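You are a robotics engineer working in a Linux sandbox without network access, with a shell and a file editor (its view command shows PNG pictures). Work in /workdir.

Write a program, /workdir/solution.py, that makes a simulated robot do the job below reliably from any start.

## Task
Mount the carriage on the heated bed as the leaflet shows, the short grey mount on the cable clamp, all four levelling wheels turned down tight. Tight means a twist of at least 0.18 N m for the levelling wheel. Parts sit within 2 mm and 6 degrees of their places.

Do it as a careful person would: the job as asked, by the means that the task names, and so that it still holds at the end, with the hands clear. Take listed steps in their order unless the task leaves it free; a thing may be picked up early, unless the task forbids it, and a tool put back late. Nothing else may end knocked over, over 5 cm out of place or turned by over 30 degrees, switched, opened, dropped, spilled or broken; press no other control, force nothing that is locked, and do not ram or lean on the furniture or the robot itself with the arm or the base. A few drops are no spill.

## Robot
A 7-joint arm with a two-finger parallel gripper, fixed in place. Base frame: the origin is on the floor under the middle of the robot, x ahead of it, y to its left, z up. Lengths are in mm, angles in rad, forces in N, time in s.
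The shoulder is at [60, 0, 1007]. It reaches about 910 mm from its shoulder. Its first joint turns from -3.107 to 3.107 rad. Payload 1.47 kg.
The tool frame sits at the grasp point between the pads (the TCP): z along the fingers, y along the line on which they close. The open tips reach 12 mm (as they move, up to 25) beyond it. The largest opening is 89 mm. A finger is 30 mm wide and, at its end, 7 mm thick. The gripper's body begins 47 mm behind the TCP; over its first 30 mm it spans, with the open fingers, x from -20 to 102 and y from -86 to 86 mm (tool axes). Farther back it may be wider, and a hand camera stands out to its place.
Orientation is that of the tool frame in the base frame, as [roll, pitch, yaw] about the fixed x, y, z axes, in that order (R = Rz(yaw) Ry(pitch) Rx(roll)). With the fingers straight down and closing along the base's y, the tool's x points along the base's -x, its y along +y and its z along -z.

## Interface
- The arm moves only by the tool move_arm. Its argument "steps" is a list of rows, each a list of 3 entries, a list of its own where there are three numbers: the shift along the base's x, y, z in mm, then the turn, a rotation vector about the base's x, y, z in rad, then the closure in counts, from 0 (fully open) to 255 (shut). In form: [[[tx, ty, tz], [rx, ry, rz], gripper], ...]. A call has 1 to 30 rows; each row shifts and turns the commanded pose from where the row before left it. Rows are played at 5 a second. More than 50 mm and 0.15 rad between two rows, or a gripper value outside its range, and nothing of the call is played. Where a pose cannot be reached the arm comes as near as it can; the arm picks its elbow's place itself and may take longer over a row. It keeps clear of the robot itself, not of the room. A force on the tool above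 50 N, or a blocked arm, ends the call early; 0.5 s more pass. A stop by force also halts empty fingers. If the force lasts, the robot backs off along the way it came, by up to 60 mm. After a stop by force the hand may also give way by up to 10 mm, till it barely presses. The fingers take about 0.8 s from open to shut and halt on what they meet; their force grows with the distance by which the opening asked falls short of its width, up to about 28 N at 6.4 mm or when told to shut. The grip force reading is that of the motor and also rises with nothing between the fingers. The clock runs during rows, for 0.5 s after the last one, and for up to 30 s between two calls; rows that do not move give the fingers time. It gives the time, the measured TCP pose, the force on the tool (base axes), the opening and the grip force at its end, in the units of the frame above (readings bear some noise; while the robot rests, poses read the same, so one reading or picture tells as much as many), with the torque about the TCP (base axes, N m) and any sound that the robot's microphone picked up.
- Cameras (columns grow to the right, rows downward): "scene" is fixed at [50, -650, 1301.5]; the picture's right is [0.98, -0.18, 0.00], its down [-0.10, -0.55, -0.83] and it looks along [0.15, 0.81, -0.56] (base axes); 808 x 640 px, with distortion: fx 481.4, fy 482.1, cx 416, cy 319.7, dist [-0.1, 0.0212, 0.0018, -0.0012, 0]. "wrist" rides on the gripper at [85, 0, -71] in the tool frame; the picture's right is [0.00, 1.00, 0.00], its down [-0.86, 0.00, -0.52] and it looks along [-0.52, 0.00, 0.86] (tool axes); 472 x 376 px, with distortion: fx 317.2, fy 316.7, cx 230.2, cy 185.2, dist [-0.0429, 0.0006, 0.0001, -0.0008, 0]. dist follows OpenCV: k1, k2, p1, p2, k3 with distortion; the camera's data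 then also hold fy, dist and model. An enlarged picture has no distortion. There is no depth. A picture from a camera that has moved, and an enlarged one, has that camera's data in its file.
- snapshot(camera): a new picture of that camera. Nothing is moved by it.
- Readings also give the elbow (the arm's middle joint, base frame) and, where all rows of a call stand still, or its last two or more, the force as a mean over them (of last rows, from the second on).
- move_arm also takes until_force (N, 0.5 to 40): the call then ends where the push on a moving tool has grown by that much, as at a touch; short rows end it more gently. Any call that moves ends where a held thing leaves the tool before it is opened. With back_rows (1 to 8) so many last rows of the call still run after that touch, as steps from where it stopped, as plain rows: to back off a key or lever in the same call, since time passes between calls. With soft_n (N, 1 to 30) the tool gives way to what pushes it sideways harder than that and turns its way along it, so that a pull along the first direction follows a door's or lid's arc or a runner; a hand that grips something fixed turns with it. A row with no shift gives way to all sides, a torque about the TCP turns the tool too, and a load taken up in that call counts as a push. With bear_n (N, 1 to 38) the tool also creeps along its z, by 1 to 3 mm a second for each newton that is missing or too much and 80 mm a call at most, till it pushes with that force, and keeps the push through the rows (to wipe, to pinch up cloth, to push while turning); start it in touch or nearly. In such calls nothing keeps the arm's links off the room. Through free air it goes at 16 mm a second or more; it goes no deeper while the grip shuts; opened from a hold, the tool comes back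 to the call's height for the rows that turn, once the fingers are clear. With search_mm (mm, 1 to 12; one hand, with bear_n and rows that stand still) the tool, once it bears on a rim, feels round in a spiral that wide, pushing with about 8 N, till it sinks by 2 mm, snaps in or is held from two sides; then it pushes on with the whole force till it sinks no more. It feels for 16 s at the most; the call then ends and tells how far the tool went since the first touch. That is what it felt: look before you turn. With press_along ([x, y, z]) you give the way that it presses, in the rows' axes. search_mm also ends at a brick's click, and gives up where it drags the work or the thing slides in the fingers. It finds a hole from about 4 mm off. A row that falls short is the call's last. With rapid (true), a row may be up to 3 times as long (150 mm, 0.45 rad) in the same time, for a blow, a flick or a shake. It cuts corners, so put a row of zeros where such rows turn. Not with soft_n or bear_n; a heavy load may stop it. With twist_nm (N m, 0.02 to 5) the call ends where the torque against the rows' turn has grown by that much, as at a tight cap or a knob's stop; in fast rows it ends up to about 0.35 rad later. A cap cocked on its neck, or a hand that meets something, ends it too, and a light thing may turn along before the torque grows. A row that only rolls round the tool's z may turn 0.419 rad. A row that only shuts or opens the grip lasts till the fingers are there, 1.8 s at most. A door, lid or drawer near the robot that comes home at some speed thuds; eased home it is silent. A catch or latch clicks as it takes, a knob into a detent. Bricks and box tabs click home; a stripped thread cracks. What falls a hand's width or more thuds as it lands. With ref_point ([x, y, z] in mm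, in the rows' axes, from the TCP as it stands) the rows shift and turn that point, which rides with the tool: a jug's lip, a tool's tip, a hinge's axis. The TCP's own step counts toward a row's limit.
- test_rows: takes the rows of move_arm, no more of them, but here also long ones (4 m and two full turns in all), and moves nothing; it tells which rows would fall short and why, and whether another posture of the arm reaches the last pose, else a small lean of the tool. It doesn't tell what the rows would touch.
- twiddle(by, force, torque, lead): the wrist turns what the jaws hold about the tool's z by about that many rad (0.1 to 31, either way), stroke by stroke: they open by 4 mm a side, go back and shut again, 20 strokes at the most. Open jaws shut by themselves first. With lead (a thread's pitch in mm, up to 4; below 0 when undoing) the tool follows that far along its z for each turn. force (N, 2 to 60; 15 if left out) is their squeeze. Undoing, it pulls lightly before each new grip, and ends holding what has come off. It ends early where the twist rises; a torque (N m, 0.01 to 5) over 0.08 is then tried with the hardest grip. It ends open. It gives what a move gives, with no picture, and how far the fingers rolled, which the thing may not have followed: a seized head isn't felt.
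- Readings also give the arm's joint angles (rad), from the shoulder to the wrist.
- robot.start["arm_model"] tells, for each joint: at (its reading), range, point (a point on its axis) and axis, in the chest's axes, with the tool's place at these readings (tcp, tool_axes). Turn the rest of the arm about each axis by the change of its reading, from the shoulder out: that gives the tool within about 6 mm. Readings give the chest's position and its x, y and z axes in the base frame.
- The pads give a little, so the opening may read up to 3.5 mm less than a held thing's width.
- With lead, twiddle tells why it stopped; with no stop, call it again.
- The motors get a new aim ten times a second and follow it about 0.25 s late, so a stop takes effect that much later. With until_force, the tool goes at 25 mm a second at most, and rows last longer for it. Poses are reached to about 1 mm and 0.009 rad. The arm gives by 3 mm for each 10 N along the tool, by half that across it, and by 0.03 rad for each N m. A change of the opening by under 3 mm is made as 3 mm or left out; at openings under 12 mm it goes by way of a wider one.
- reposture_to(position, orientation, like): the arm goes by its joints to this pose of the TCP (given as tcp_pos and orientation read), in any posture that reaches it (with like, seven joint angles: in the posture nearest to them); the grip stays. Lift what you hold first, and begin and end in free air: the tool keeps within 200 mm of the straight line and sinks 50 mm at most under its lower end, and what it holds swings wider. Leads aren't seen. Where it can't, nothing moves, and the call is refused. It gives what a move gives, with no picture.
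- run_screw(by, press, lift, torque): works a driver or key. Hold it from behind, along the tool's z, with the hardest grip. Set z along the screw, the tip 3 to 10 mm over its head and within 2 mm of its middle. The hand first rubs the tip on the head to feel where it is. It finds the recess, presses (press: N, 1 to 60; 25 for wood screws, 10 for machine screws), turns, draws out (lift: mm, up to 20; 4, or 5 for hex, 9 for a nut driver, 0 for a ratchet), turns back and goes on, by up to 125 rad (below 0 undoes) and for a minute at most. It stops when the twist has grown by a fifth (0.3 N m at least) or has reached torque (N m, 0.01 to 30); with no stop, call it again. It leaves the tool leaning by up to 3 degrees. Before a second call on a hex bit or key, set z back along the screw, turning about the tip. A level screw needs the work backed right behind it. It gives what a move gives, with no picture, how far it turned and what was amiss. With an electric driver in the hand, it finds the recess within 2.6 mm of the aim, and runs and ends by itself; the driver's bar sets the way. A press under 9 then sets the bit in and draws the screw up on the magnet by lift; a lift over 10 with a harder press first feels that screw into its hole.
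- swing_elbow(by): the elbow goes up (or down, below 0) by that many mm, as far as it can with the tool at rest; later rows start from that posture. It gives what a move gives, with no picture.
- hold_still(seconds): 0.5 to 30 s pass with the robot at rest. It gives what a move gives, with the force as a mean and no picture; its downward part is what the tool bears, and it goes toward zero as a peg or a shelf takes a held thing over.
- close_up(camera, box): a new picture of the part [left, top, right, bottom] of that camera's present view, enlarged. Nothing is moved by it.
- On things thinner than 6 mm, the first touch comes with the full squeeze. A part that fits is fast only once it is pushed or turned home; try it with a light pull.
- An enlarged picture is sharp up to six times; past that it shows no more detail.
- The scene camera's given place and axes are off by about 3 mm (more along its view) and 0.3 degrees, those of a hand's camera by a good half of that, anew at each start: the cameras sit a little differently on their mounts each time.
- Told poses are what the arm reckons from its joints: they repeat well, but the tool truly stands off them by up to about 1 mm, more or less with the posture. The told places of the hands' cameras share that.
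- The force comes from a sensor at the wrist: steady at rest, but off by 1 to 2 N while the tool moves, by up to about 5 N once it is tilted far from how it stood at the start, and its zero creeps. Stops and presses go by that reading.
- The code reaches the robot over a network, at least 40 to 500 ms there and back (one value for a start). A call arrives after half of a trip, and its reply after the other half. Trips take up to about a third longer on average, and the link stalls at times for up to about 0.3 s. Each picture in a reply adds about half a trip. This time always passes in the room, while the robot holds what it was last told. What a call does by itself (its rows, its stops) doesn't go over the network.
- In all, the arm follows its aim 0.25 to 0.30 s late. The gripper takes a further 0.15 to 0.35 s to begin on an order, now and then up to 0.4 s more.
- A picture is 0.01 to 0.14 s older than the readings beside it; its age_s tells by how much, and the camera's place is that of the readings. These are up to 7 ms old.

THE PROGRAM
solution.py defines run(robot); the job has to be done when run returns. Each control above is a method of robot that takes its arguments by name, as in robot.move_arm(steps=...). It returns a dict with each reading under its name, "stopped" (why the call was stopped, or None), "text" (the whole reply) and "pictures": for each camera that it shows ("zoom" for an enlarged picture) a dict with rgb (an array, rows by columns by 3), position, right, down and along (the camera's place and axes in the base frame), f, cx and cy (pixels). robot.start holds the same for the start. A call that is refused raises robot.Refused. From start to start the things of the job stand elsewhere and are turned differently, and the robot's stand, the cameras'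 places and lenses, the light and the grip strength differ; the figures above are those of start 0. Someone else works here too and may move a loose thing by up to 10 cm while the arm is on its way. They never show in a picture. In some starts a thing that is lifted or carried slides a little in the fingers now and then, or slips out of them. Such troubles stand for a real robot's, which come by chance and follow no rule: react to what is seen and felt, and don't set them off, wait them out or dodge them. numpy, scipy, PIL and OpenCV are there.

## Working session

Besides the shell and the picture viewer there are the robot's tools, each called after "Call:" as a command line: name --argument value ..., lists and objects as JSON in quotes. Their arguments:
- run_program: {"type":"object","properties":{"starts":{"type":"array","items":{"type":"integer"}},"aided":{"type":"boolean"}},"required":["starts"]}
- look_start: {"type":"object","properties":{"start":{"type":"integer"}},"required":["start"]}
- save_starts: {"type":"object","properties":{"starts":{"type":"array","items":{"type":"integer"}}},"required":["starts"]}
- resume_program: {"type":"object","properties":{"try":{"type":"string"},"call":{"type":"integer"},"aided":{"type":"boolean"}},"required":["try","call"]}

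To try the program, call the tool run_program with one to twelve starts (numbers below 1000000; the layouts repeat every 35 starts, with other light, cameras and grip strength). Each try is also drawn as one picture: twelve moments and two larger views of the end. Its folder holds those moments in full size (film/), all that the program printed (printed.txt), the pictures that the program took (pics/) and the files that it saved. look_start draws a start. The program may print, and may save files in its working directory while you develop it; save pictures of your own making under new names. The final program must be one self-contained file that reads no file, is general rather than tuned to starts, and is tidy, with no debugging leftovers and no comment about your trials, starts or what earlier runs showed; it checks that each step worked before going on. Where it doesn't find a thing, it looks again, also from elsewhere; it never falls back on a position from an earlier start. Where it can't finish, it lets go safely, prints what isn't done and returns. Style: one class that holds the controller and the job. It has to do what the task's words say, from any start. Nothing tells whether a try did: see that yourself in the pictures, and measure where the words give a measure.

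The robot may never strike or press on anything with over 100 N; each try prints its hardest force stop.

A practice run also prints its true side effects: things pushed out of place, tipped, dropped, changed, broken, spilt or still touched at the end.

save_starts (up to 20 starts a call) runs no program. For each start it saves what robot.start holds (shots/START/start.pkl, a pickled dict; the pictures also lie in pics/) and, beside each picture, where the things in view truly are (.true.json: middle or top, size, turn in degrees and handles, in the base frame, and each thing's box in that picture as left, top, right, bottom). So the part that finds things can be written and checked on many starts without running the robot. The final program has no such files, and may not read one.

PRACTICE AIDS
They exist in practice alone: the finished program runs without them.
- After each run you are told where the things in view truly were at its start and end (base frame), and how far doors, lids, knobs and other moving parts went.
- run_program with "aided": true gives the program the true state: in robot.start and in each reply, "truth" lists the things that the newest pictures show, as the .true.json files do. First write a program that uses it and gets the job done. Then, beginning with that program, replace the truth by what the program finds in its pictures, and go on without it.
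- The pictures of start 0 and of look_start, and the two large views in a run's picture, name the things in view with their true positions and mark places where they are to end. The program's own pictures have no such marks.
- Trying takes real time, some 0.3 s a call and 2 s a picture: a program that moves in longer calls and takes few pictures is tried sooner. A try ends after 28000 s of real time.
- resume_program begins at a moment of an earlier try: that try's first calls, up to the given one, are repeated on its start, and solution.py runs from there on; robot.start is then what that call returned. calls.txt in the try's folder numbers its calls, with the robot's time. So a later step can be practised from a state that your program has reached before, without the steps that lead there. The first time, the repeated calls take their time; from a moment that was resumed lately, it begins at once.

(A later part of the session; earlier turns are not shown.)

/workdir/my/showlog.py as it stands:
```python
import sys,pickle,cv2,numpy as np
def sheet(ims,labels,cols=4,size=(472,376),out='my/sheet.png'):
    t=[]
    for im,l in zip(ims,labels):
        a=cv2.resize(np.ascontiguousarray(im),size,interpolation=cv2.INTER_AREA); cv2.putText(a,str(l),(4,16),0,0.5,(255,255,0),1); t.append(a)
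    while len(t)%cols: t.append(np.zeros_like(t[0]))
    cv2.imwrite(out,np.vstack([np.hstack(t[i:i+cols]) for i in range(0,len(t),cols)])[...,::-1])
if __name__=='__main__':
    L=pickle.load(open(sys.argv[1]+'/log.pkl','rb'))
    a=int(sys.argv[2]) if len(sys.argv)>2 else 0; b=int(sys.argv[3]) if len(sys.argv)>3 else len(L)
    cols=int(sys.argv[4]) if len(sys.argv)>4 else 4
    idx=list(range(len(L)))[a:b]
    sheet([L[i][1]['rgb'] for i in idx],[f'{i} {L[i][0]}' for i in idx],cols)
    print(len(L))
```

View /workdir/my/sheet.png

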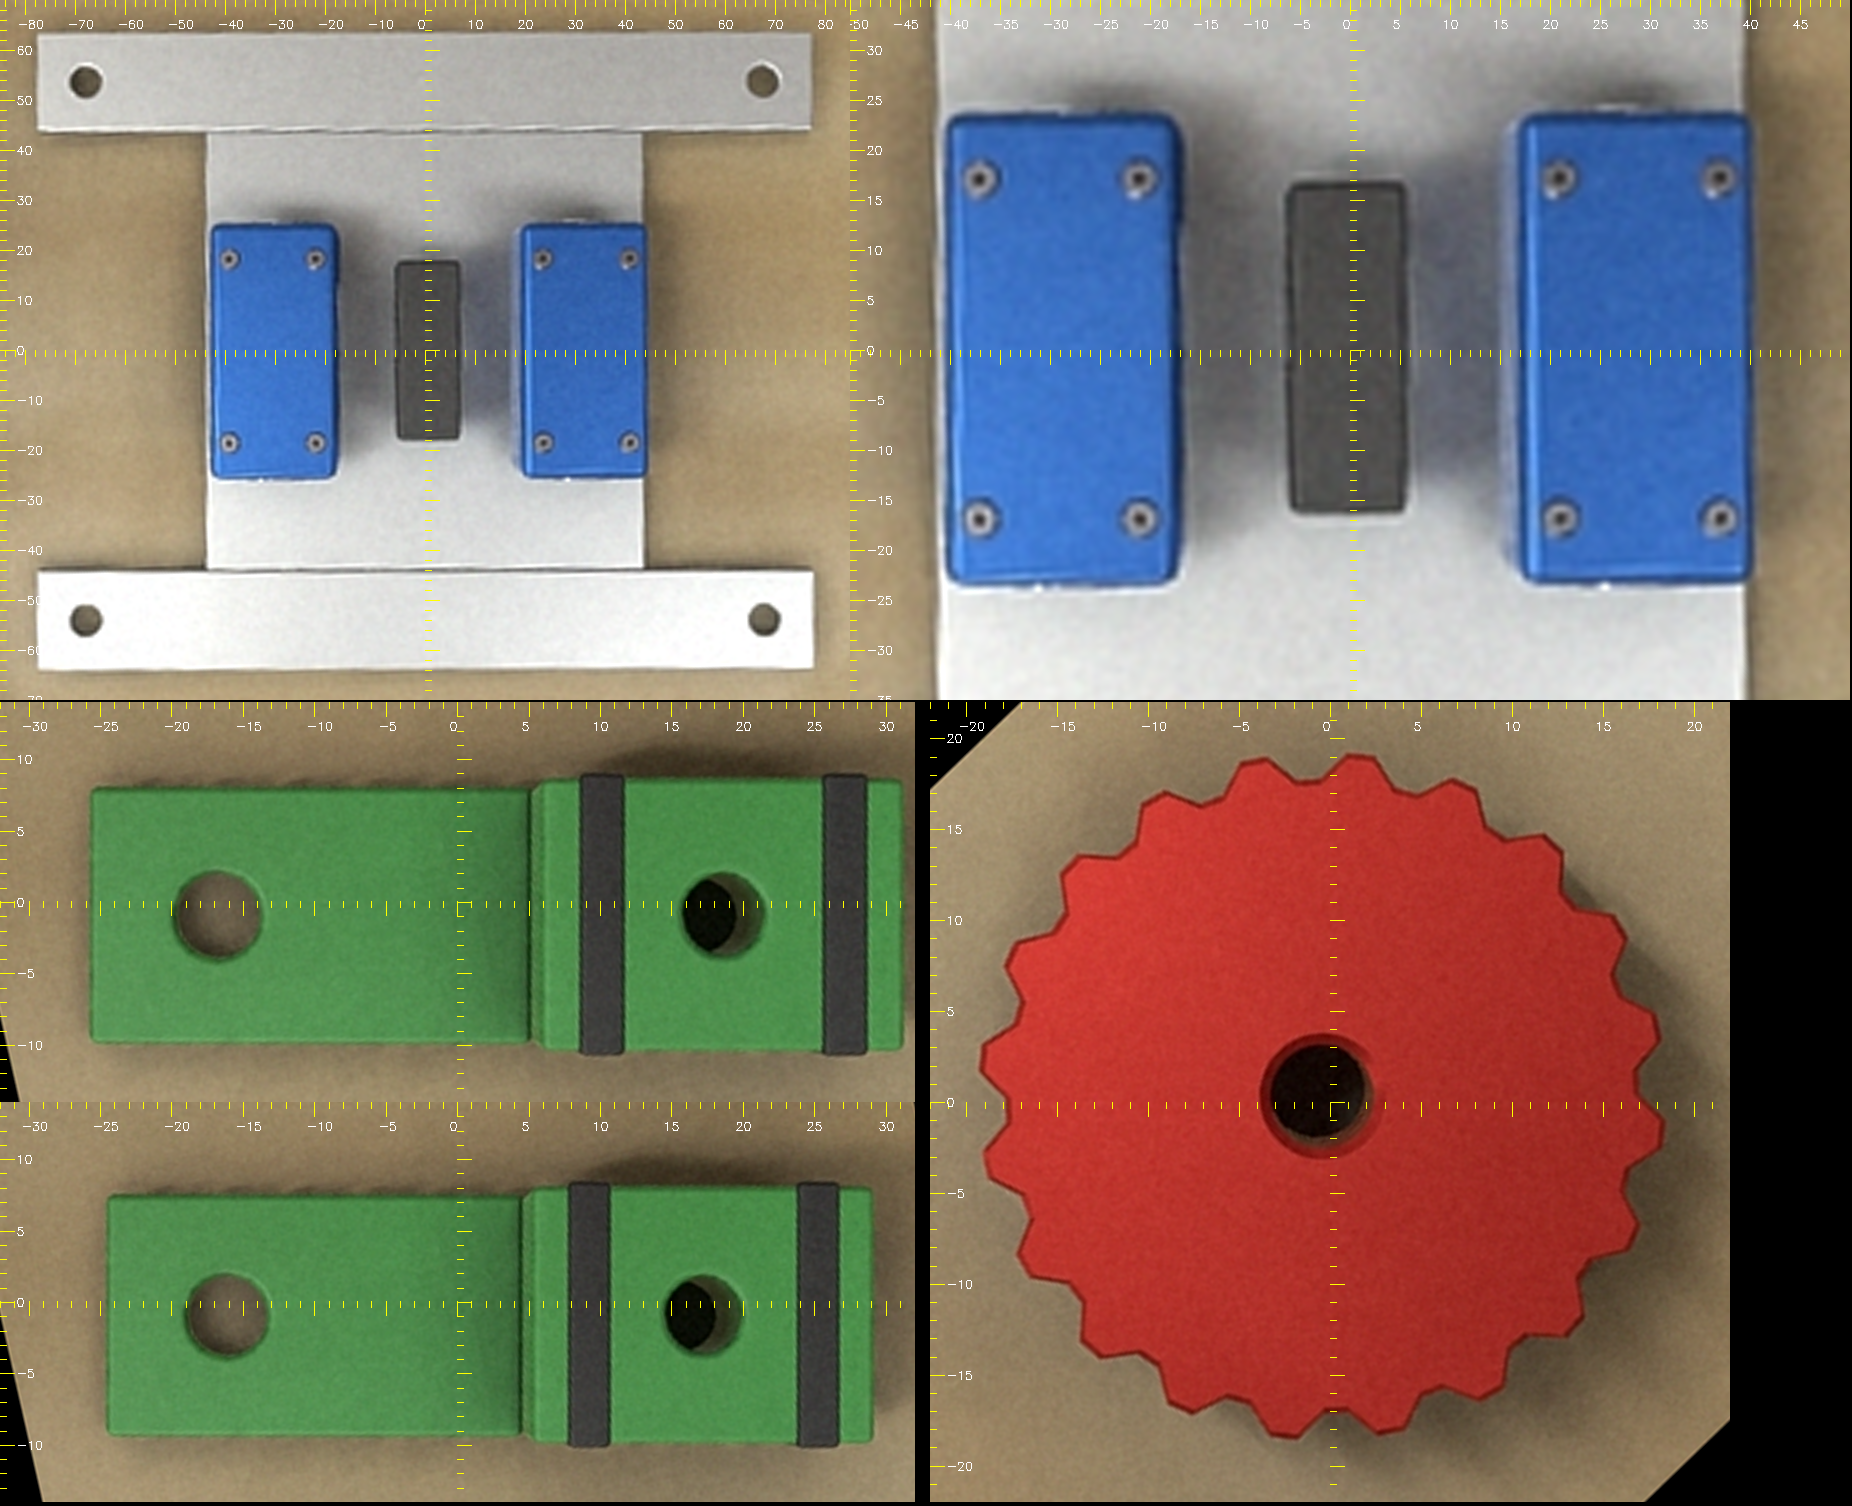

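```bash
cd /workdir && cat > my/o2.py <<'E'
import pickle,numpy as np,cv2,json,sys
def proj(p,X):
    d=X-p['position']; z=d@p['along']; z=np.where(z>1,z,np.nan)
    x=(d@p['right'])/z; y=(d@p['down'])/z
    k1,k2,p1,p2,k3=p['dist']; r=x*x+y*y; r=np.where(r<2.5,r,np.nan); g=1+k1*r+k2*r*r
    x,y=x*g+2*p1*x*y+p2*(r+2*x*x), y*g+p1*(r+2*y*y)+2*p2*x*y
    return np.nan_to_num(np.stack([p['cx']+p['f']*x,p['cy']+p['fy']*y],-1),nan=-9).astype(np.float32)
u=np.array([1,-1,0])/2**.5; v=np.array([1,1,0])/2**.5
T=[]
for s in map(int,sys.argv[1:]):
    d=pickle.load(open(f'shots/{s}/start.pkl','rb')); p=d['pictures']['scene']
    U,V=np.meshgrid(np.arange(-400,660,1.7),np.arange(1050,250,-1.7))
    X=U[...,None]*u+V[...,None]*v+[0,0,742]
    m=proj(p,X); a=cv2.remap(p['rgb'],m[...,0],m[...,1],cv2.INTER_LINEAR)
    for k in range(-400,660,100): cv2.putText(a,str(k),(int((k+400)/1.7),465),0,0.35,(255,255,0),1)
    for k in range(300,1050,100): cv2.putText(a,str(k),(0,int((1050-k)/1.7)),0,0.35,(255,255,0),1)
    cv2.putText(a,str(s),(40,25),0,0.9,(0,255,255),2); T.append(a)
cv2.imwrite('my/sheet.png',np.vstack([np.hstack(T[i:i+3]) for i in range(0,len(T),3)])[...,::-1])
E
python3 my/o2.py 0 1 2 3 4 5 6 7 8 9 10 11
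```

```text
(no output)
```

View /workdir/my/sheet.png

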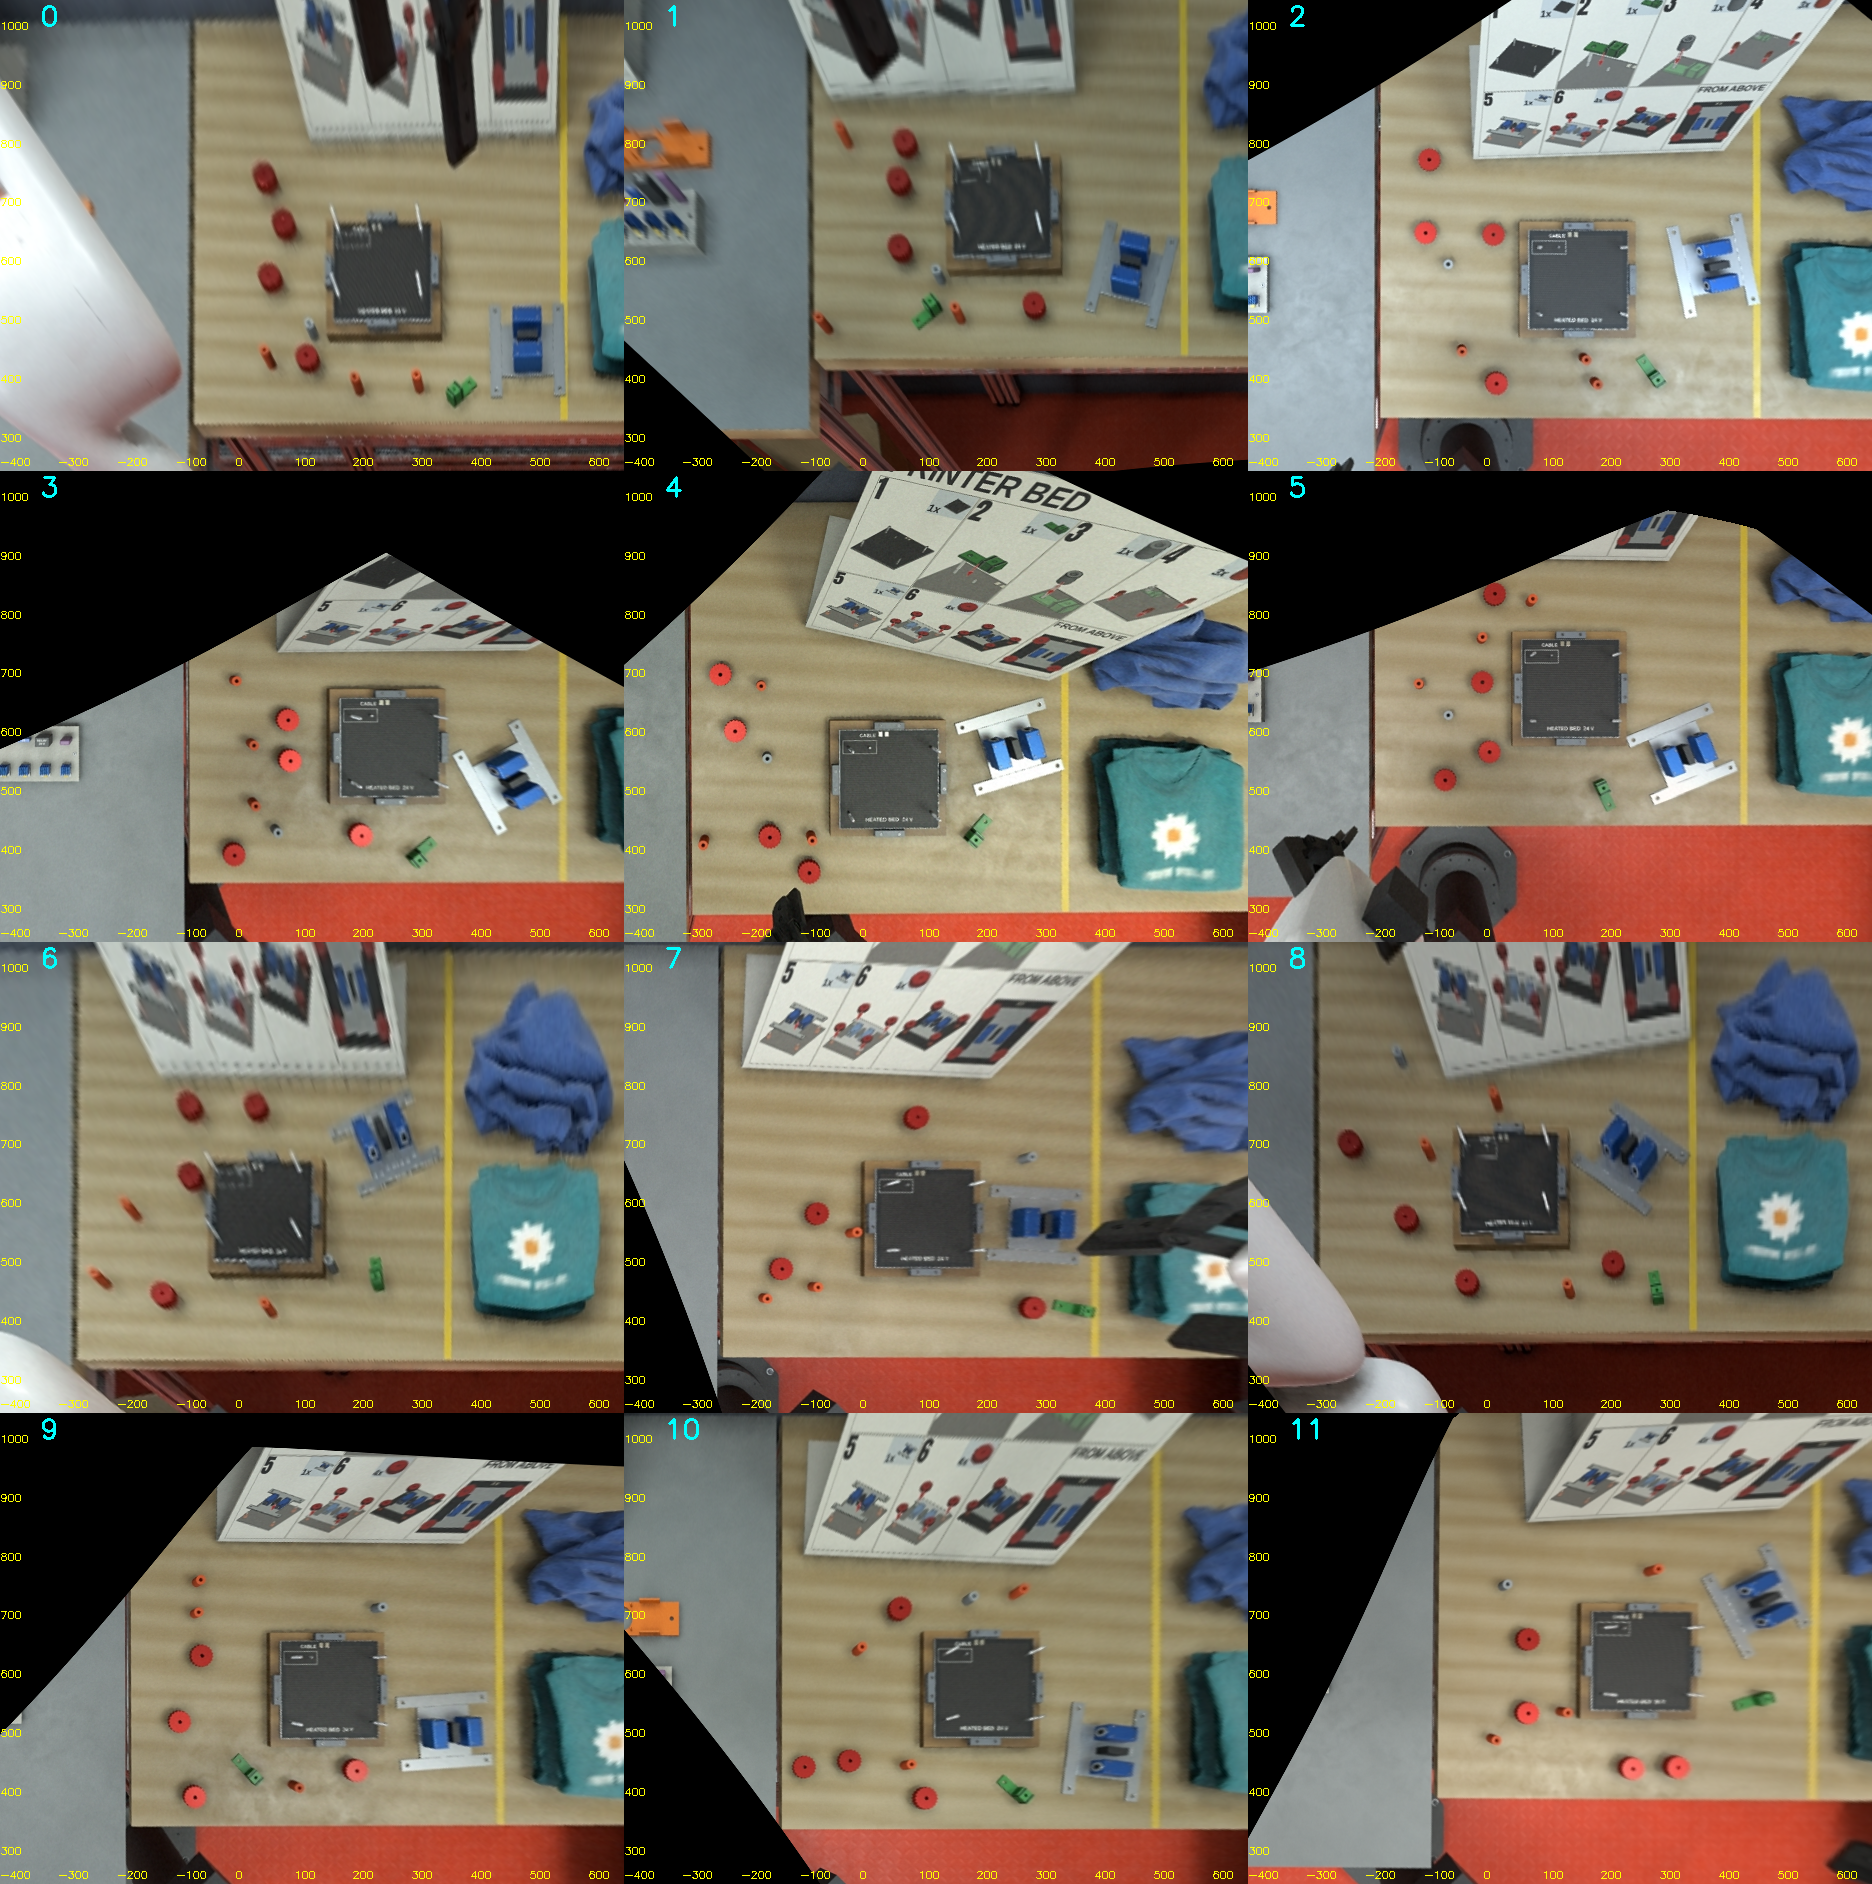

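```bash
cd /workdir && cat > my/col.py <<'E'
import pickle,numpy as np,cv2,json,sys
np.set_printoptions(precision=2,suppress=True,linewidth=200)
exec(open('my/o2.py').read().split('u=np.array')[0])
u=np.array([1,-1,0])/2**.5; v=np.array([1,1,0])/2**.5
beds={0:(233,580),1:(247,680),2:(160,571),3:(255,575),4:(50,530),5:(150,680),6:(50,580),7:(100,580),8:(50,630),9:(150,575),10:(200,580),11:(250,630)}
out={}
for s in range(12):
    d=pickle.load(open(f'shots/{s}/start.pkl','rb'))
    for cam in ('wrist',):
        p=d['pictures'][cam]; T=json.load(open(f'shots/{s}/pics/000_scene.true.json'))['things']
        def samp(X):
            m=proj(p,np.array(X,float)[None]); c=cv2.remap(p['rgb'],m[...,0],m[...,1],cv2.INTER_LINEAR)[0].astype(float)
            c=c[(c.max(1)>45)]
            if len(c)<0.7*len(X): return None
            c=np.log(np.median(c,0)+8); return np.array([c[0]-c[1],c[1]-c[2],c.mean()])
        B=beds[s][0]*u+beds[s][1]*v
        a=np.linspace(0,6.28,40); ring=np.c_[np.cos(a),np.sin(a),0*a]
        W=samp(B+ring*150+[0,0,740])
        if W is None: W=samp([t['centre'] for t in T if 'cable' in t['name']][0]+ring*45)
        out.setdefault('wood(abs)',[]).append(W)
        def add(n,X):
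            c=samp(X)
            if c is not None: out.setdefault(n,[]).append(c-W)
        add('bed',B+ring*30+[0,0,753]); add('board',[B+a*90*u+b*k*v+[0,0,750] for a in (-1,1) for b in (-1,1) for k in (50,60,70)])
        for t in T:
            c=np.array(t['centre']); c[2]=t['foot_top_z'][1]; y=np.radians(t['yaw']); ex=np.array([np.cos(y),np.sin(y),0]); ey=np.array([-ex[1],ex[0],0])
            if 'mount' in t['name']: add(t['name'],c+ring*5.5)
            if 'wheel' in t['name']: add(t['name'],c+ring*12)
            if 'clamp' in t['name']: add(t['name'],c+ring*4-[0,0,6])
            if 'carriage' in t['name']:
                add('blue',c+ring*6+29*ex); add('alu',c+ring*5+54*ey-[0,0,20]); add('alu',c+ring*5-54*ey-[0,0,20])
for k,a in out.items():
    a=np.array(a); print(k,len(a),'min',a.min(0),'p10',np.percentile(a,10,0),'med',np.median(a,0),'p90',np.percentile(a,90,0),'max',a.max(0))
E
python3 my/col.py
```

```text
wood(abs) 12 min [-0.01  0.15  4.83] p10 [0.03 0.18 4.94] med [0.05 0.25 5.  ] p90 [0.13 0.28 5.08] max [0.15 0.29 5.13]
cable clamp 9 min [-0.76  0.23 -1.05] p10 [-0.74  0.27 -0.72] med [-0.68  0.31 -0.59] p90 [-0.62  0.36 -0.36] max [-0.62  0.46 -0.29]
tall bed mount 28 min [ 0.19 -0.   -0.44] p10 [ 0.33  0.07 -0.37] med [ 0.48  0.14 -0.24] p90 [ 0.62  0.18 -0.12] max [ 0.64  0.21 -0.09]
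blue 9 min [-0.74 -0.83 -0.65] p10 [-0.73 -0.82 -0.63] med [-0.7  -0.8  -0.53] p90 [-0.53 -0.69 -0.48] max [-0.39 -0.69 -0.48]
alu 20 min [-0.15 -0.31 -0.79] p10 [-0.14 -0.28 -0.08] med [-0.12 -0.25  0.03] p90 [-0.11 -0.22  0.1 ] max [-0.03  0.12  0.11]
bed 11 min [-0.1  -0.24 -0.88] p10 [-0.1  -0.23 -0.85] med [-0.09 -0.22 -0.76] p90 [-0.08 -0.21 -0.74] max [-0.07 -0.2  -0.73]
short bed mount 10 min [-0.14 -0.26 -1.04] p10 [-0.12 -0.25 -0.28] med [-0.09 -0.19  0.01] p90 [-0.02 -0.1   0.15] max [ 0.01 -0.1   0.16]
levelling wheel 34 min [ 0.98 -0.16 -0.93] p10 [ 1.01 -0.15 -0.75] med [ 1.04 -0.14 -0.66] p90 [ 1.09 -0.12 -0.43] max [ 1.12 -0.1  -0.3 ]
board 10 min [-0.04 -0.07 -0.34] p10 [ 0.05  0.   -0.32] med [ 0.09  0.06 -0.29] p90 [ 0.11  0.08 -0.25] max [ 0.11  0.09 -0.24]
```

```bash
mkdir -p /workdir/src && cd /workdir
cat > src/a_vision.py <<'E'
"""Assembles the printer bed of the leaflet: cable clamp, mounts, carriage, levelling wheels.

Lengths are in mm and angles in rad. Poses are 4 x 4 matrices in the robot's base frame.
Things are found by colour and then measured by fitting the edges of their shapes to the
pictures of the hand's camera, which is calibrated on the bed at the outset.
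"""
from types import SimpleNamespace

import cv2
import numpy as np
from scipy.spatial.transform import Rotation

inv = np.linalg.inv


# ---------------------------------------------------------------- poses

def frame(place=(0, 0, 0), turn=(0, 0, 0)):
    pose = np.eye(4)
    pose[:3, :3] = Rotation.from_rotvec(turn).as_matrix()
    pose[:3, 3] = place
    return pose


def level(place, yaw=0.0):
    return frame(place, (0, 0, yaw))


def hand(place, yaw):
    """Tool pose with the fingers straight down; at yaw 0 the camera looks along +x."""
    return level(place, yaw) @ np.diag([-1.0, 1.0, -1.0, 1.0])


def lifted(pose, height):
    return frame((0, 0, height)) @ pose


def carry(pose, points):
    return np.asarray(points, float) @ pose[:3, :3].T + pose[:3, 3]


def yaw_of(pose):
    return np.arctan2(-pose[0, 1], pose[1, 1])


def lean_of(pose):
    return np.arccos(np.clip(pose[2, 2], -1, 1))


def turn_between(start, end):
    return Rotation.from_matrix(end[:3, :3] @ start[:3, :3].T).as_rotvec()


def wrap(angle):
    return (angle + np.pi) % (2 * np.pi) - np.pi


def length(vectors):
    return np.linalg.norm(vectors, axis=-1)


def circle(count):
    angles = np.arange(count) * 2 * np.pi / count
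    return np.c_[np.cos(angles), np.sin(angles), np.zeros(count)]


# ---------------------------------------------------------------- shapes

def box(x, y, z, colour):
    low, high = np.array([x, y, z], float).T
    return SimpleNamespace(centre=(low + high) / 2, half=(high - low) / 2, round=False, colour=colour)


def can(x, y, radius, z, colour):
    solid = box((x - radius, x + radius), (y - radius, y + radius), z, colour)
    solid.round = True
    return solid


def rim(solid, side):
    """Corners of a solid's top (side 1) or bottom (side -1)."""
    plan = circle(32) if solid.round else np.array([[1, 1, 0], [-1, 1, 0], [-1, -1, 0], [1, -1, 0]])
    return solid.centre + (plan + (0, 0, side)) * solid.half


def corners(solid):
    return np.vstack([rim(solid, 1), rim(solid, -1)])


def loop(points):
    return list(zip(points, np.roll(points, -1, axis=0)))


def ring(x, y, z, radius):
    return loop((x, y, z) + radius * circle(20))


def lines_of(solids):
    lines = []
    for solid in solids:
        lines += loop(rim(solid, 1)) + loop(rim(solid, -1))
        if not solid.round:
            lines += zip(rim(solid, 1), rim(solid, -1))
    return lines


def dots_on(lines, spacing):
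    """Points along straight lines, and the direction of the line at each."""
    points, ways = [np.zeros((0, 3))], [np.zeros((0, 3))]
    for start, end in lines:
        span = length(end - start)
        count = max(1, int(span / spacing))
        points.append(start + np.outer((np.arange(count) + 0.5) / count, end - start))
        ways.append(np.tile((end - start) / span, (count, 1)))
    return np.vstack(points), np.vstack(ways)


def shape(name, solids, lines=(), spacing=1.5, **more):
    points, ways = dots_on(lines, spacing)
    hull = np.vstack([corners(solid) for solid in solids])
    return SimpleNamespace(name=name, solids=solids, points=points, ways=ways, spacing=spacing,
                           hull=hull, middle=(hull.min(0) + hull.max(0)) / 2, **more)


SCREWS = np.array([[-68.0, 54, 0], [-68, -54, 0], [68, -54, 0], [68, 54, 0]])
SCREW_TOP = 29.5
BENCH_BELOW_BED = 13.0
PLATE = 81.5
CABLE_MARK = np.array([[-76.0, 43, 0], [-76, 65, 0], [-21, 65, 0], [-21, 43, 0]])


def bed_shape():
    plate = box((-PLATE, PLATE), (-PLATE, PLATE), (-3, 0), "black")
    solids = [plate, box((-97.5, 97.5), (-97.5, 97.5), (-BENCH_BELOW_BED, -3), "wood")]
    for side in (-1, 1):
        across = sorted((82.5 * side, 93.5 * side))
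        solids += [box((-25, 25), across, (-3, 3), "grey"), box(across, (-25, 25), (-3, 3), "grey")]
    solids += [can(x, y, 2.5, (0, SCREW_TOP - 1), "grey") for x, y, _ in SCREWS]
    return shape("heated bed", solids, loop(rim(plate, 1)), 2.5, smooth=[])


def clamp_shape():
    solids = [box((-9, 22), (-9, 9), (0, 3), "green"), box((22, 46), (-9, 9), (0, 13), "green")]
    bands = [(np.array([x, -9, 13.3]), np.array([x, 9, 13.3])) for x in (24.5, 27.5, 40.5, 43.5)]
    lines = lines_of(solids) + bands + ring(0, 0, 3, 3.1) + ring(34, 0, 13, 3.0)
    return shape("cable clamp", solids, lines, smooth=[], colour="green", height=13.0,
                 holes=[(0, 0, 0), (34, 0, 0)], grip=(31, 0, 3.0), width=18.0, gap=12.0, ways_round=2)


def mount_shape(name, height, colour):
    solids = [can(0, 0, 8, (0, height), colour)]
    lines = lines_of(solids) + ring(0, 0, height, 3.0) + ring(0, 0, 0, 3.0)
    return shape(name, solids, lines, smooth=solids, colour=colour, height=height,
                 holes=[(0, 0, 0)], grip=(0, 0, 4.0), width=16.0, gap=12.0, ways_round=0)


def carriage_shape():
    solids = [box((-44, 44), (-44, 44), (0, 3), "grey"), box((-6, 6), (-17, 17), (3, 21), "black")]
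    for side in (-1, 1):
        solids += [box((-78, 78), sorted((44 * side, 64 * side)), (0, 3), "grey"),
                   box(sorted((17 * side, 41 * side)), (-24, 24), (3, 23), "blue")]
    lines = lines_of(solids[2:]) + loop(rim(solids[0], 1))
    for x, y, _ in SCREWS:
        lines += ring(x, y, 3, 3.2)
    return shape("carriage", solids, lines, 3.0, smooth=[], colour="blue", height=23.0,
                 holes=SCREWS, grip=(0, 0, 6.0), width=82.0, gap=7.0, ways_round=2)


def wheel_shape():
    solids = [can(0, 0, 17.6, (4, 13), "red"), can(0, 0, 6, (0, 4), "red")]
    teeth = circle(88) * np.tile([19.0, 19.0, 17.6, 17.6], 22)[:, None]
    lines = loop(teeth + (0, 0, 13)) + loop(teeth + (0, 0, 4)) + ring(0, 0, 13, 3.0)
    return shape("levelling wheel", solids, lines, smooth=[], colour="red", height=13.0,
                 holes=[(0, 0, 0)], grip=(0, 0, 3.5), width=38.0, gap=12.0, ways_round=0)


def finger_reach(opening):
    """How far the finger tips stand beyond the TCP."""
    return np.interp(opening, [0, 19, 33, 47, 68, 82, 89], [24.4, 25.3, 24.7, 23.4, 20.0, 15.5, 12.0])


def finger_shape(opening):
    tip, inner = finger_reach(opening), opening / 2 - 0.5
    solids = []
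    for side in (-1, 1):
        for near, far, start, end in ((inner, inner + 8.5, 60, -0.5), (inner, inner + 16, 60, 16),
                                      (inner + 2, inner + 26, 60, 33), (inner + 8, 90, 100, 45)):
            solids.append(box((-17, 17), sorted((near * side, far * side)), (tip - start, tip - end), "black"))
    return shape("fingers", solids)


BED = bed_shape()
CLAMP = clamp_shape()
SHORT_MOUNT = mount_shape("short mount", 15.0, "grey")
TALL_MOUNT = mount_shape("tall mount", 18.0, "orange")
CARRIAGE = carriage_shape()
WHEEL = wheel_shape()


def hidden(thing, pose, points, eye):
    """Which points does the thing hide from the eye?"""
    back = inv(pose)
    points = carry(back, points)
    rays = carry(back, eye) - points + 1e-9
    hit = np.zeros(len(points), bool)
    for solid in thing.solids:
        half, start = solid.half - 0.15, points - solid.centre
        walls = np.stack([(-half - start) / rays, (half - start) / rays])
        near, far = walls.min(0).max(1), walls.max(0).min(1)
        if solid.round:
            a, b = (rays[:, :2] ** 2).sum(1), (rays * start)[:, :2].sum(1)
            root = np.sqrt(np.maximum(b * b - a * ((start[:, :2] ** 2).sum(1) - half[0] ** 2), 0))
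            near, far = np.maximum(near, (-b - root) / a), np.minimum(far, (-b + root) / a)
        hit |= far > np.maximum(near, 0)
    return hit


def outline(thing, pose, eye):
    """Points and directions of a thing's edges, with the flanks of its round solids."""
    flanks = []
    for solid in thing.smooth:
        x, y, _ = carry(inv(pose), eye) - solid.centre
        spread = np.arccos(min(1.0, solid.half[0] / max(np.hypot(x, y), 1e-6)))
        for angle in np.arctan2(y, x) + np.array([-spread, spread]):
            flanks.append([solid.centre + solid.half * (np.cos(angle), np.sin(angle), end) for end in (-1, 1)])
    points, ways = dots_on(flanks, thing.spacing)
    return carry(pose, np.vstack([thing.points, points])), np.vstack([thing.ways, ways]) @ pose[:3, :3].T


# ---------------------------------------------------------------- pictures

# log(red / green) and log(green / blue), counted from those of the bench's wood
HUES = [("wood", 0.0, 0.0), ("wood", 0.12, 0.08), ("wood", 0.05, 0.45), ("grey", -0.10, -0.23),
        ("green", -0.65, 0.30), ("blue", -0.60, -0.70), ("orange", 0.48, 0.14), ("orange", 0.85, 0.25),
        ("red", 1.05, -0.14), ("red", 0.60, -0.20)]


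def view_of(picture, screens=()):
    """A picture without distortion; screens are the (shape, pose) pairs that may hide things in it."""
    eye = np.eye(4)
    axes = np.c_[picture["right"], picture["down"], picture["along"]]
    eye[:3, :3], eye[:3, 3] = Rotation.from_matrix(axes).as_matrix(), picture["position"]
    f, cx, cy = picture["f"], picture["cx"], picture["cy"]
    rgb = np.ascontiguousarray(picture["rgb"][..., :3])
    if picture.get("dist") is not None:
        lens = np.array([[f, 0, cx], [0, picture.get("fy", f), cy], [0, 0, 1]])
        rgb = cv2.undistort(rgb, lens, np.array(picture["dist"], float), None,
                            np.array([[f, 0, cx], [0, f, cy], [0, 0, 1]]))
    return SimpleNamespace(rgb=rgb.astype(np.float32), eye=eye, f=f, centre=np.array([cx, cy]),
                           size=np.array(rgb.shape[1::-1]), screens=list(screens))


def project(view, points):
    local = carry(inv(view.eye), points)
    return view.centre + view.f * local[..., :2] / np.maximum(local[..., 2:], 1.0)


def on_plane(view, pixels, height):
    flat = (np.asarray(pixels, float) - view.centre) / view.f
    rays = np.concatenate([flat, np.ones_like(flat[..., :1])], -1) @ view.eye[:3, :3].T
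    return view.eye[:3, 3] + rays * (height - view.eye[2, 3]) / np.minimum(rays[..., 2:], -1e-3)


def in_view(view, points, border=2):
    pixels = project(view, points)
    return np.all((pixels > border) & (pixels < view.size - 1 - border), -1)


def sample(image, pixels):
    pixels = np.clip(pixels, -1e4, 1e4).astype(np.float32)
    return cv2.remap(image, pixels[..., 0], pixels[..., 1], cv2.INTER_LINEAR)


def silhouette(view, things, colour=None, grow=0.0):
    mask = np.zeros(view.size[::-1], np.uint8)
    for thing, pose in things:
        for solid in thing.solids:
            if colour in (None, solid.colour):
                points = solid.centre + (corners(solid) - solid.centre) * (1 + grow / solid.half)
                pixels = np.clip(project(view, carry(pose, points)), -8000, 8000)
                cv2.fillConvexPoly(mask, cv2.convexHull(np.int32(pixels * 8)), 1, shift=3)
    return mask > 0


def tones(rgb):
    """Two hues and the brightness of each pixel, as logarithms."""
    logs = np.log(rgb + 8)
    return np.stack([logs[..., 0] - logs[..., 1], logs[..., 1] - logs[..., 2], logs.mean(-1)], -1)


def wood_tone(rgb):
    """The tones of the wood in a picture of the bench."""
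    tone = tones(cv2.GaussianBlur(rgb, (0, 0), 1.5)).reshape(-1, 3)
    warm = (np.abs(tone[:, 0] - 0.07) < 0.2) & (np.abs(tone[:, 1] - 0.27) < 0.17) & (tone[:, 2] > 4.3)
    return np.median(tone[warm], 0) if warm.sum() > 500 else np.array([0.07, 0.25, 5.0])


def colours(rgb, wood):
    """A mask for each colour name."""
    tone = tones(cv2.GaussianBlur(rgb, (0, 0), 1.0)) - wood
    nearest = np.argmin([(tone[..., 0] - a) ** 2 + (tone[..., 1] - b) ** 2 for _, a, b in HUES], 0)
    masks = {name: np.isin(nearest, [i for i, hue in enumerate(HUES) if hue[0] == name]) for name, _, _ in HUES}
    masks["bright"] = tone[..., 2]
    return masks


def opened(mask, size):
    size = max(1, int(size)) | 1
    disc = cv2.getStructuringElement(cv2.MORPH_ELLIPSE, (size, size))
    return cv2.morphologyEx(mask.astype(np.uint8), cv2.MORPH_OPEN, disc) > 0


def grown(mask, size):
    return cv2.distanceTransform((~mask).astype(np.uint8), cv2.DIST_L2, 3) <= size


def blobs(mask, least=10):
    """The connected parts of a mask, each with its holes filled."""
    for contour in cv2.findContours(mask.astype(np.uint8), cv2.RETR_EXTERNAL, cv2.CHAIN_APPROX_NONE)[0]:
        if cv2.contourArea(contour) >= least:
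            yield cv2.drawContours(np.zeros(mask.shape, np.uint8), [contour], -1, 1, -1) > 0


def middle_of(mask):
    moments = cv2.moments(mask.astype(np.uint8), True)
    return np.array([moments["m10"], moments["m01"]]) / max(moments["m00"], 1)


# ---------------------------------------------------------------- edge fitting

def match_edges(view, thing, pose, span):
    """Seeks each visible edge point of a thing in the picture, up to span mm to either side.

    Gives the points, the directions of the search, the gaps to the edges found and their weights.
    """
    eye = view.eye[:3, 3]
    points, ways = outline(thing, pose, eye)
    across = np.cross(points - eye, ways)
    seen = in_view(view, points, 4) & (length(across) > 0.3 * length(points - eye))
    for screen, place in [(thing, pose)] + view.screens:
        seen[seen] = ~hidden(screen, place, points[seen], eye)
    points, ways, across = points[seen], ways[seen], across[seen] / length(across[seen])[:, None]
    if len(points) < 8:
        return points, across, np.zeros(len(points)), np.zeros(len(points))
    pixel = np.median(length(points - eye)) / view.f
    span = max(span, 2.5 * pixel)
    offsets = np.linspace(-span, span, 25)
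    blur = max(0.8, span / 12 / pixel)
    smooth = cv2.GaussianBlur(view.rgb, (0, 0), blur)
    probes = points[:, None] + offsets[:, None] * across[:, None]
    profile = np.mean([sample(smooth, project(view, probes + shift * thing.spacing * ways[:, None]))
                       for shift in (-0.3, 0, 0.3)], 0)
    slope = np.gradient(profile, axis=1) * pixel / (span / 12) * np.hypot(blur, 1.2)
    grey = slope.mean(-1, keepdims=True)
    strength = length(slope - 0.6 * grey) / (np.median(profile, axis=(1, 2))[:, None] + 40)
    strength *= in_view(view, probes, 1)
    left, here, right = strength[:, :-2], strength[:, 1:-1], strength[:, 2:]
    merit = here * (here >= left) * (here >= right) * np.exp(-(offsets[1:-1] / (0.7 * span)) ** 2)
    rows, best = np.arange(len(points)), merit.argmax(1)
    left, here, right = left[rows, best], here[rows, best], right[rows, best]
    fine = np.clip(0.5 * (right - left) / np.maximum(2 * here - left - right, 1e-9), -0.5, 0.5)
    weights = np.clip((here - 0.008) / 0.025, 0, 1) * (merit[rows, best] > 0)
    return points, across, offsets[best + 1] + fine * span / 12, weights


def robust_step(jacobian, gaps, weights, drift, spread, scale):
    """A Gauss-Newton step that discounts stray edges and is drawn back by the prior."""
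    step = np.zeros(len(spread))
    for width in (3 * scale, 1.5 * scale, scale, scale):
        weight = weights / (1 + ((gaps - jacobian @ step) / width) ** 2) / (4 * scale) ** 2
        normal = jacobian.T @ (jacobian * weight[:, None]) + np.diag(spread ** -2.0)
        step = np.linalg.solve(normal, jacobian.T @ (weight * gaps) - drift / spread ** 2)
    return step


def fit(view, thing, pose, spread, spans=(3, 2, 1.2, 0.7, 0.7), axes=np.eye(3)):
    """Refines a pose; spread is how far it may shift along and turn about the given axes.

    Gives the pose and the share of its edges that the picture bears out.
    """
    spread, drift = np.array(spread, float), np.zeros(6)
    for span in spans:
        points, across, gaps, weights = match_edges(view, thing, pose, span)
        middle = carry(pose, thing.middle)
        jacobian = np.c_[across @ axes, np.cross(points - middle, across) @ axes]
        step = robust_step(jacobian, gaps, weights, drift, spread, span / 5)
        drift += step
        pose = frame(middle + axes @ step[:3], axes @ step[3:]) @ frame(-middle) @ pose
    if len(gaps) < 8:
        return pose, 0.0
    near = max(0.3, 0.8 * length(middle - view.eye[:3, 3]) / view.f)
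    return pose, float(np.mean(weights * np.exp(-((gaps - jacobian @ step) / near) ** 2 / 2)))


def calibrate(views, bed):
    """Fits the bed's pose and the error of the camera's mount to views from several sides."""
    told, mount, drift = [view.eye for view in views], np.eye(4), np.zeros(12)
    spread = np.array([30, 30, 30, 1e-3, 1e-3, 0.2, 2, 2, 2, 0.004, 0.004, 0.004])
    for span in (5, 4, 2.5, 1.5, 1.5, 1.5):
        rows = []
        for view in views:
            points, across, gaps, weights = match_edges(view, BED, bed, span)
            axes = view.eye[:3, :3]
            rows.append(np.c_[across, np.cross(points - bed[:3, 3], across), -across @ axes,
                              -np.cross(points - view.eye[:3, 3], across) @ axes, gaps, weights])
        rows = np.vstack(rows)
        step = robust_step(rows[:, :12], rows[:, 12], rows[:, 13], drift, spread, span / 3)
        drift += step
        bed = level(bed[:3, 3] + step[:3], yaw_of(bed) + step[5])
        mount = mount @ frame(step[6:9], step[9:])
        for view, eye in zip(views, told):
            view.eye = eye @ mount
    return bed, mount
E
cat > my/ov.py <<'E'
import numpy as np, cv2
def overlay(S,view,items,span=0.7,scale=2):
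    im=cv2.resize(np.clip(view.rgb,0,255).astype(np.uint8),None,fx=scale,fy=scale,interpolation=cv2.INTER_CUBIC)
    for thing,pose in items:
        p,a,g,w=S['match_edges'](view,thing,pose,span)
        for q,gg,ww in zip(S['project'](view,p),g,w):
            c=(0,255,255) if ww>0.3 and abs(gg)<0.4 else (255,0,255)
            cv2.circle(im,tuple(np.int32(((q+0.5)*scale-0.5)*8)),10,c,-1,cv2.LINE_AA,3)
    return im
E
cat > my/t1.py <<'E'
import sys,pickle,time; sys.path.insert(0,'my')
exec(open('src/a_vision.py').read())
from ov import overlay
from showlog import sheet
np.set_printoptions(precision=2,suppress=True,linewidth=200)
A=pickle.load(open('runs/005_start7/log.pkl','rb')); B=pickle.load(open('runs/006_start7/log.pkl','rb'))
def V(e,mount=np.eye(4)):
    r=e[2]; T=np.eye(4); T[:3,:3]=Rotation.from_euler('xyz',r['orientation']).as_matrix(); T[:3,3]=r['tcp_pos']
    v=view_of(e[1],[(finger_shape(r['opening']),T)]); v.eye=v.eye@mount; return v
vs=[V(A[i]) for i in (0,5,10)]
t=time.time(); bed,mount=calibrate(vs,level((481,339,753),-np.pi/4)); print(time.time()-t,bed[:3,3],np.degrees(yaw_of(bed)),mount[:3,3],turn_between(np.eye(4),mount)*1000)
ims=[overlay(globals(),vs[1],[(BED,bed)])]
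for i in (0,5,10,1,2,3,4,6,7,8,9):
    v=V(A[i],mount); p,q=fit(v,BED,bed,(2,2,2 if i%5==0 else .01,1e-4,1e-4,.01 if i%5==0 else 1e-4)); print(i,p[:3,3]-bed[:3,3],round(q,2))
for e,th,p in [(A[15],CARRIAGE,level((615,193,740),np.radians(132))),(B[10],CARRIAGE,level((615,193,740),np.radians(132))),
    (A[16],CLAMP,level((548.6,64,740),np.radians(-58))),(B[14],CLAMP,level((548.6,64,740),np.radians(-58))),(B[13],CLAMP,level((548.6,64,740),np.radians(-58))),
    (A[18],TALL_MOUNT,level((383,404,740))),(B[18],WHEEL,level((507,102,740))),(B[16],WHEEL,level((507,102,740)))]:
    v=V(e,mount); t=time.time()
    p,q=max((fit(v,th,p@level((0,0,0),y),(5,5,.3,1e-4,1e-4,.2)) for y in ((0,.1,.2) if th is WHEEL else (0,))),key=lambda a:a[1])
    p6,q6=fit(v,th,p,(5,5,5,.2,.2,.2))
    print(th.name,p[:3,3],round(q,2),'free',p6[:3,3]-p[:3,3],turn_between(p,p6),round(q6,2),'%.2fs'%(time.time()-t))
    ims.append(overlay(globals(),v,[(th,p)]))
sheet(ims,range(9),3,(630,502))
E
python3 my/t1.py
```

```text
0.11151313781738281 [481.13 338.53 750.58] -45.06132818901716 [ 0.37 -0.02 -0.04] [0.26 1.55 0.53]
0 [ 0.03 -0.09 -0.18] 0.92
5 [0.18 0.17 0.01] 0.93
10 [-0.05  0.09  0.41] 0.87
1 [0.65 1.49 0.  ] 1.0
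2 [0.9  0.51 0.  ] 0.99
3 [ 0.57 -0.34  0.  ] 0.99
4 [0.04 0.39 0.  ] 1.0
6 [0.79 0.78 0.  ] 1.0
7 [1.34 0.11 0.  ] 0.99
8 [ 0.66 -0.73  0.  ] 0.99
9 [-0.08 -0.18  0.  ] 1.0
carriage [613.74 193.52 739.32] 0.68 free [ 1.11 -0.5  -2.8 ] [-0.  0.  0.] 0.8 0.10s
carriage [615.5  192.69 739.19] 0.57 free [-0.62 -0.64 -2.33] [ 0.   -0.01  0.  ] 0.73 0.11s
cable clamp [548.16  63.99 739.98] 0.56 free [ 0.65 -0.38 -3.74] [-0.06 -0.06 -0.  ] 0.78 0.06s
cable clamp [548.66  65.79 739.79] 0.74 free [-0.67 -1.74 -2.53] [ 0.01 -0.02  0.02] 0.92 0.06s
cable clamp [546.07  62.   739.79] 0.78 free [ 3.57  1.73 -2.38] [-0.    0.    0.01] 0.89 0.06s
tall mount [381.17 404.6  739.92] 0.83 free [ 1.62 -0.52 -2.27] [-0.01 -0.02  0.  ] 0.94 0.04s
levelling wheel [507.7  103.38 740.02] 0.55 free [ 0.46 -1.39 -0.62] [-0.07 -0.05  0.05] 0.61 0.09s
levelling wheel [505.55 104.54 739.96] 0.63 free [0.26 0.84 0.03] [ 0.03 -0.01  0.08] 0.64 0.08s
```

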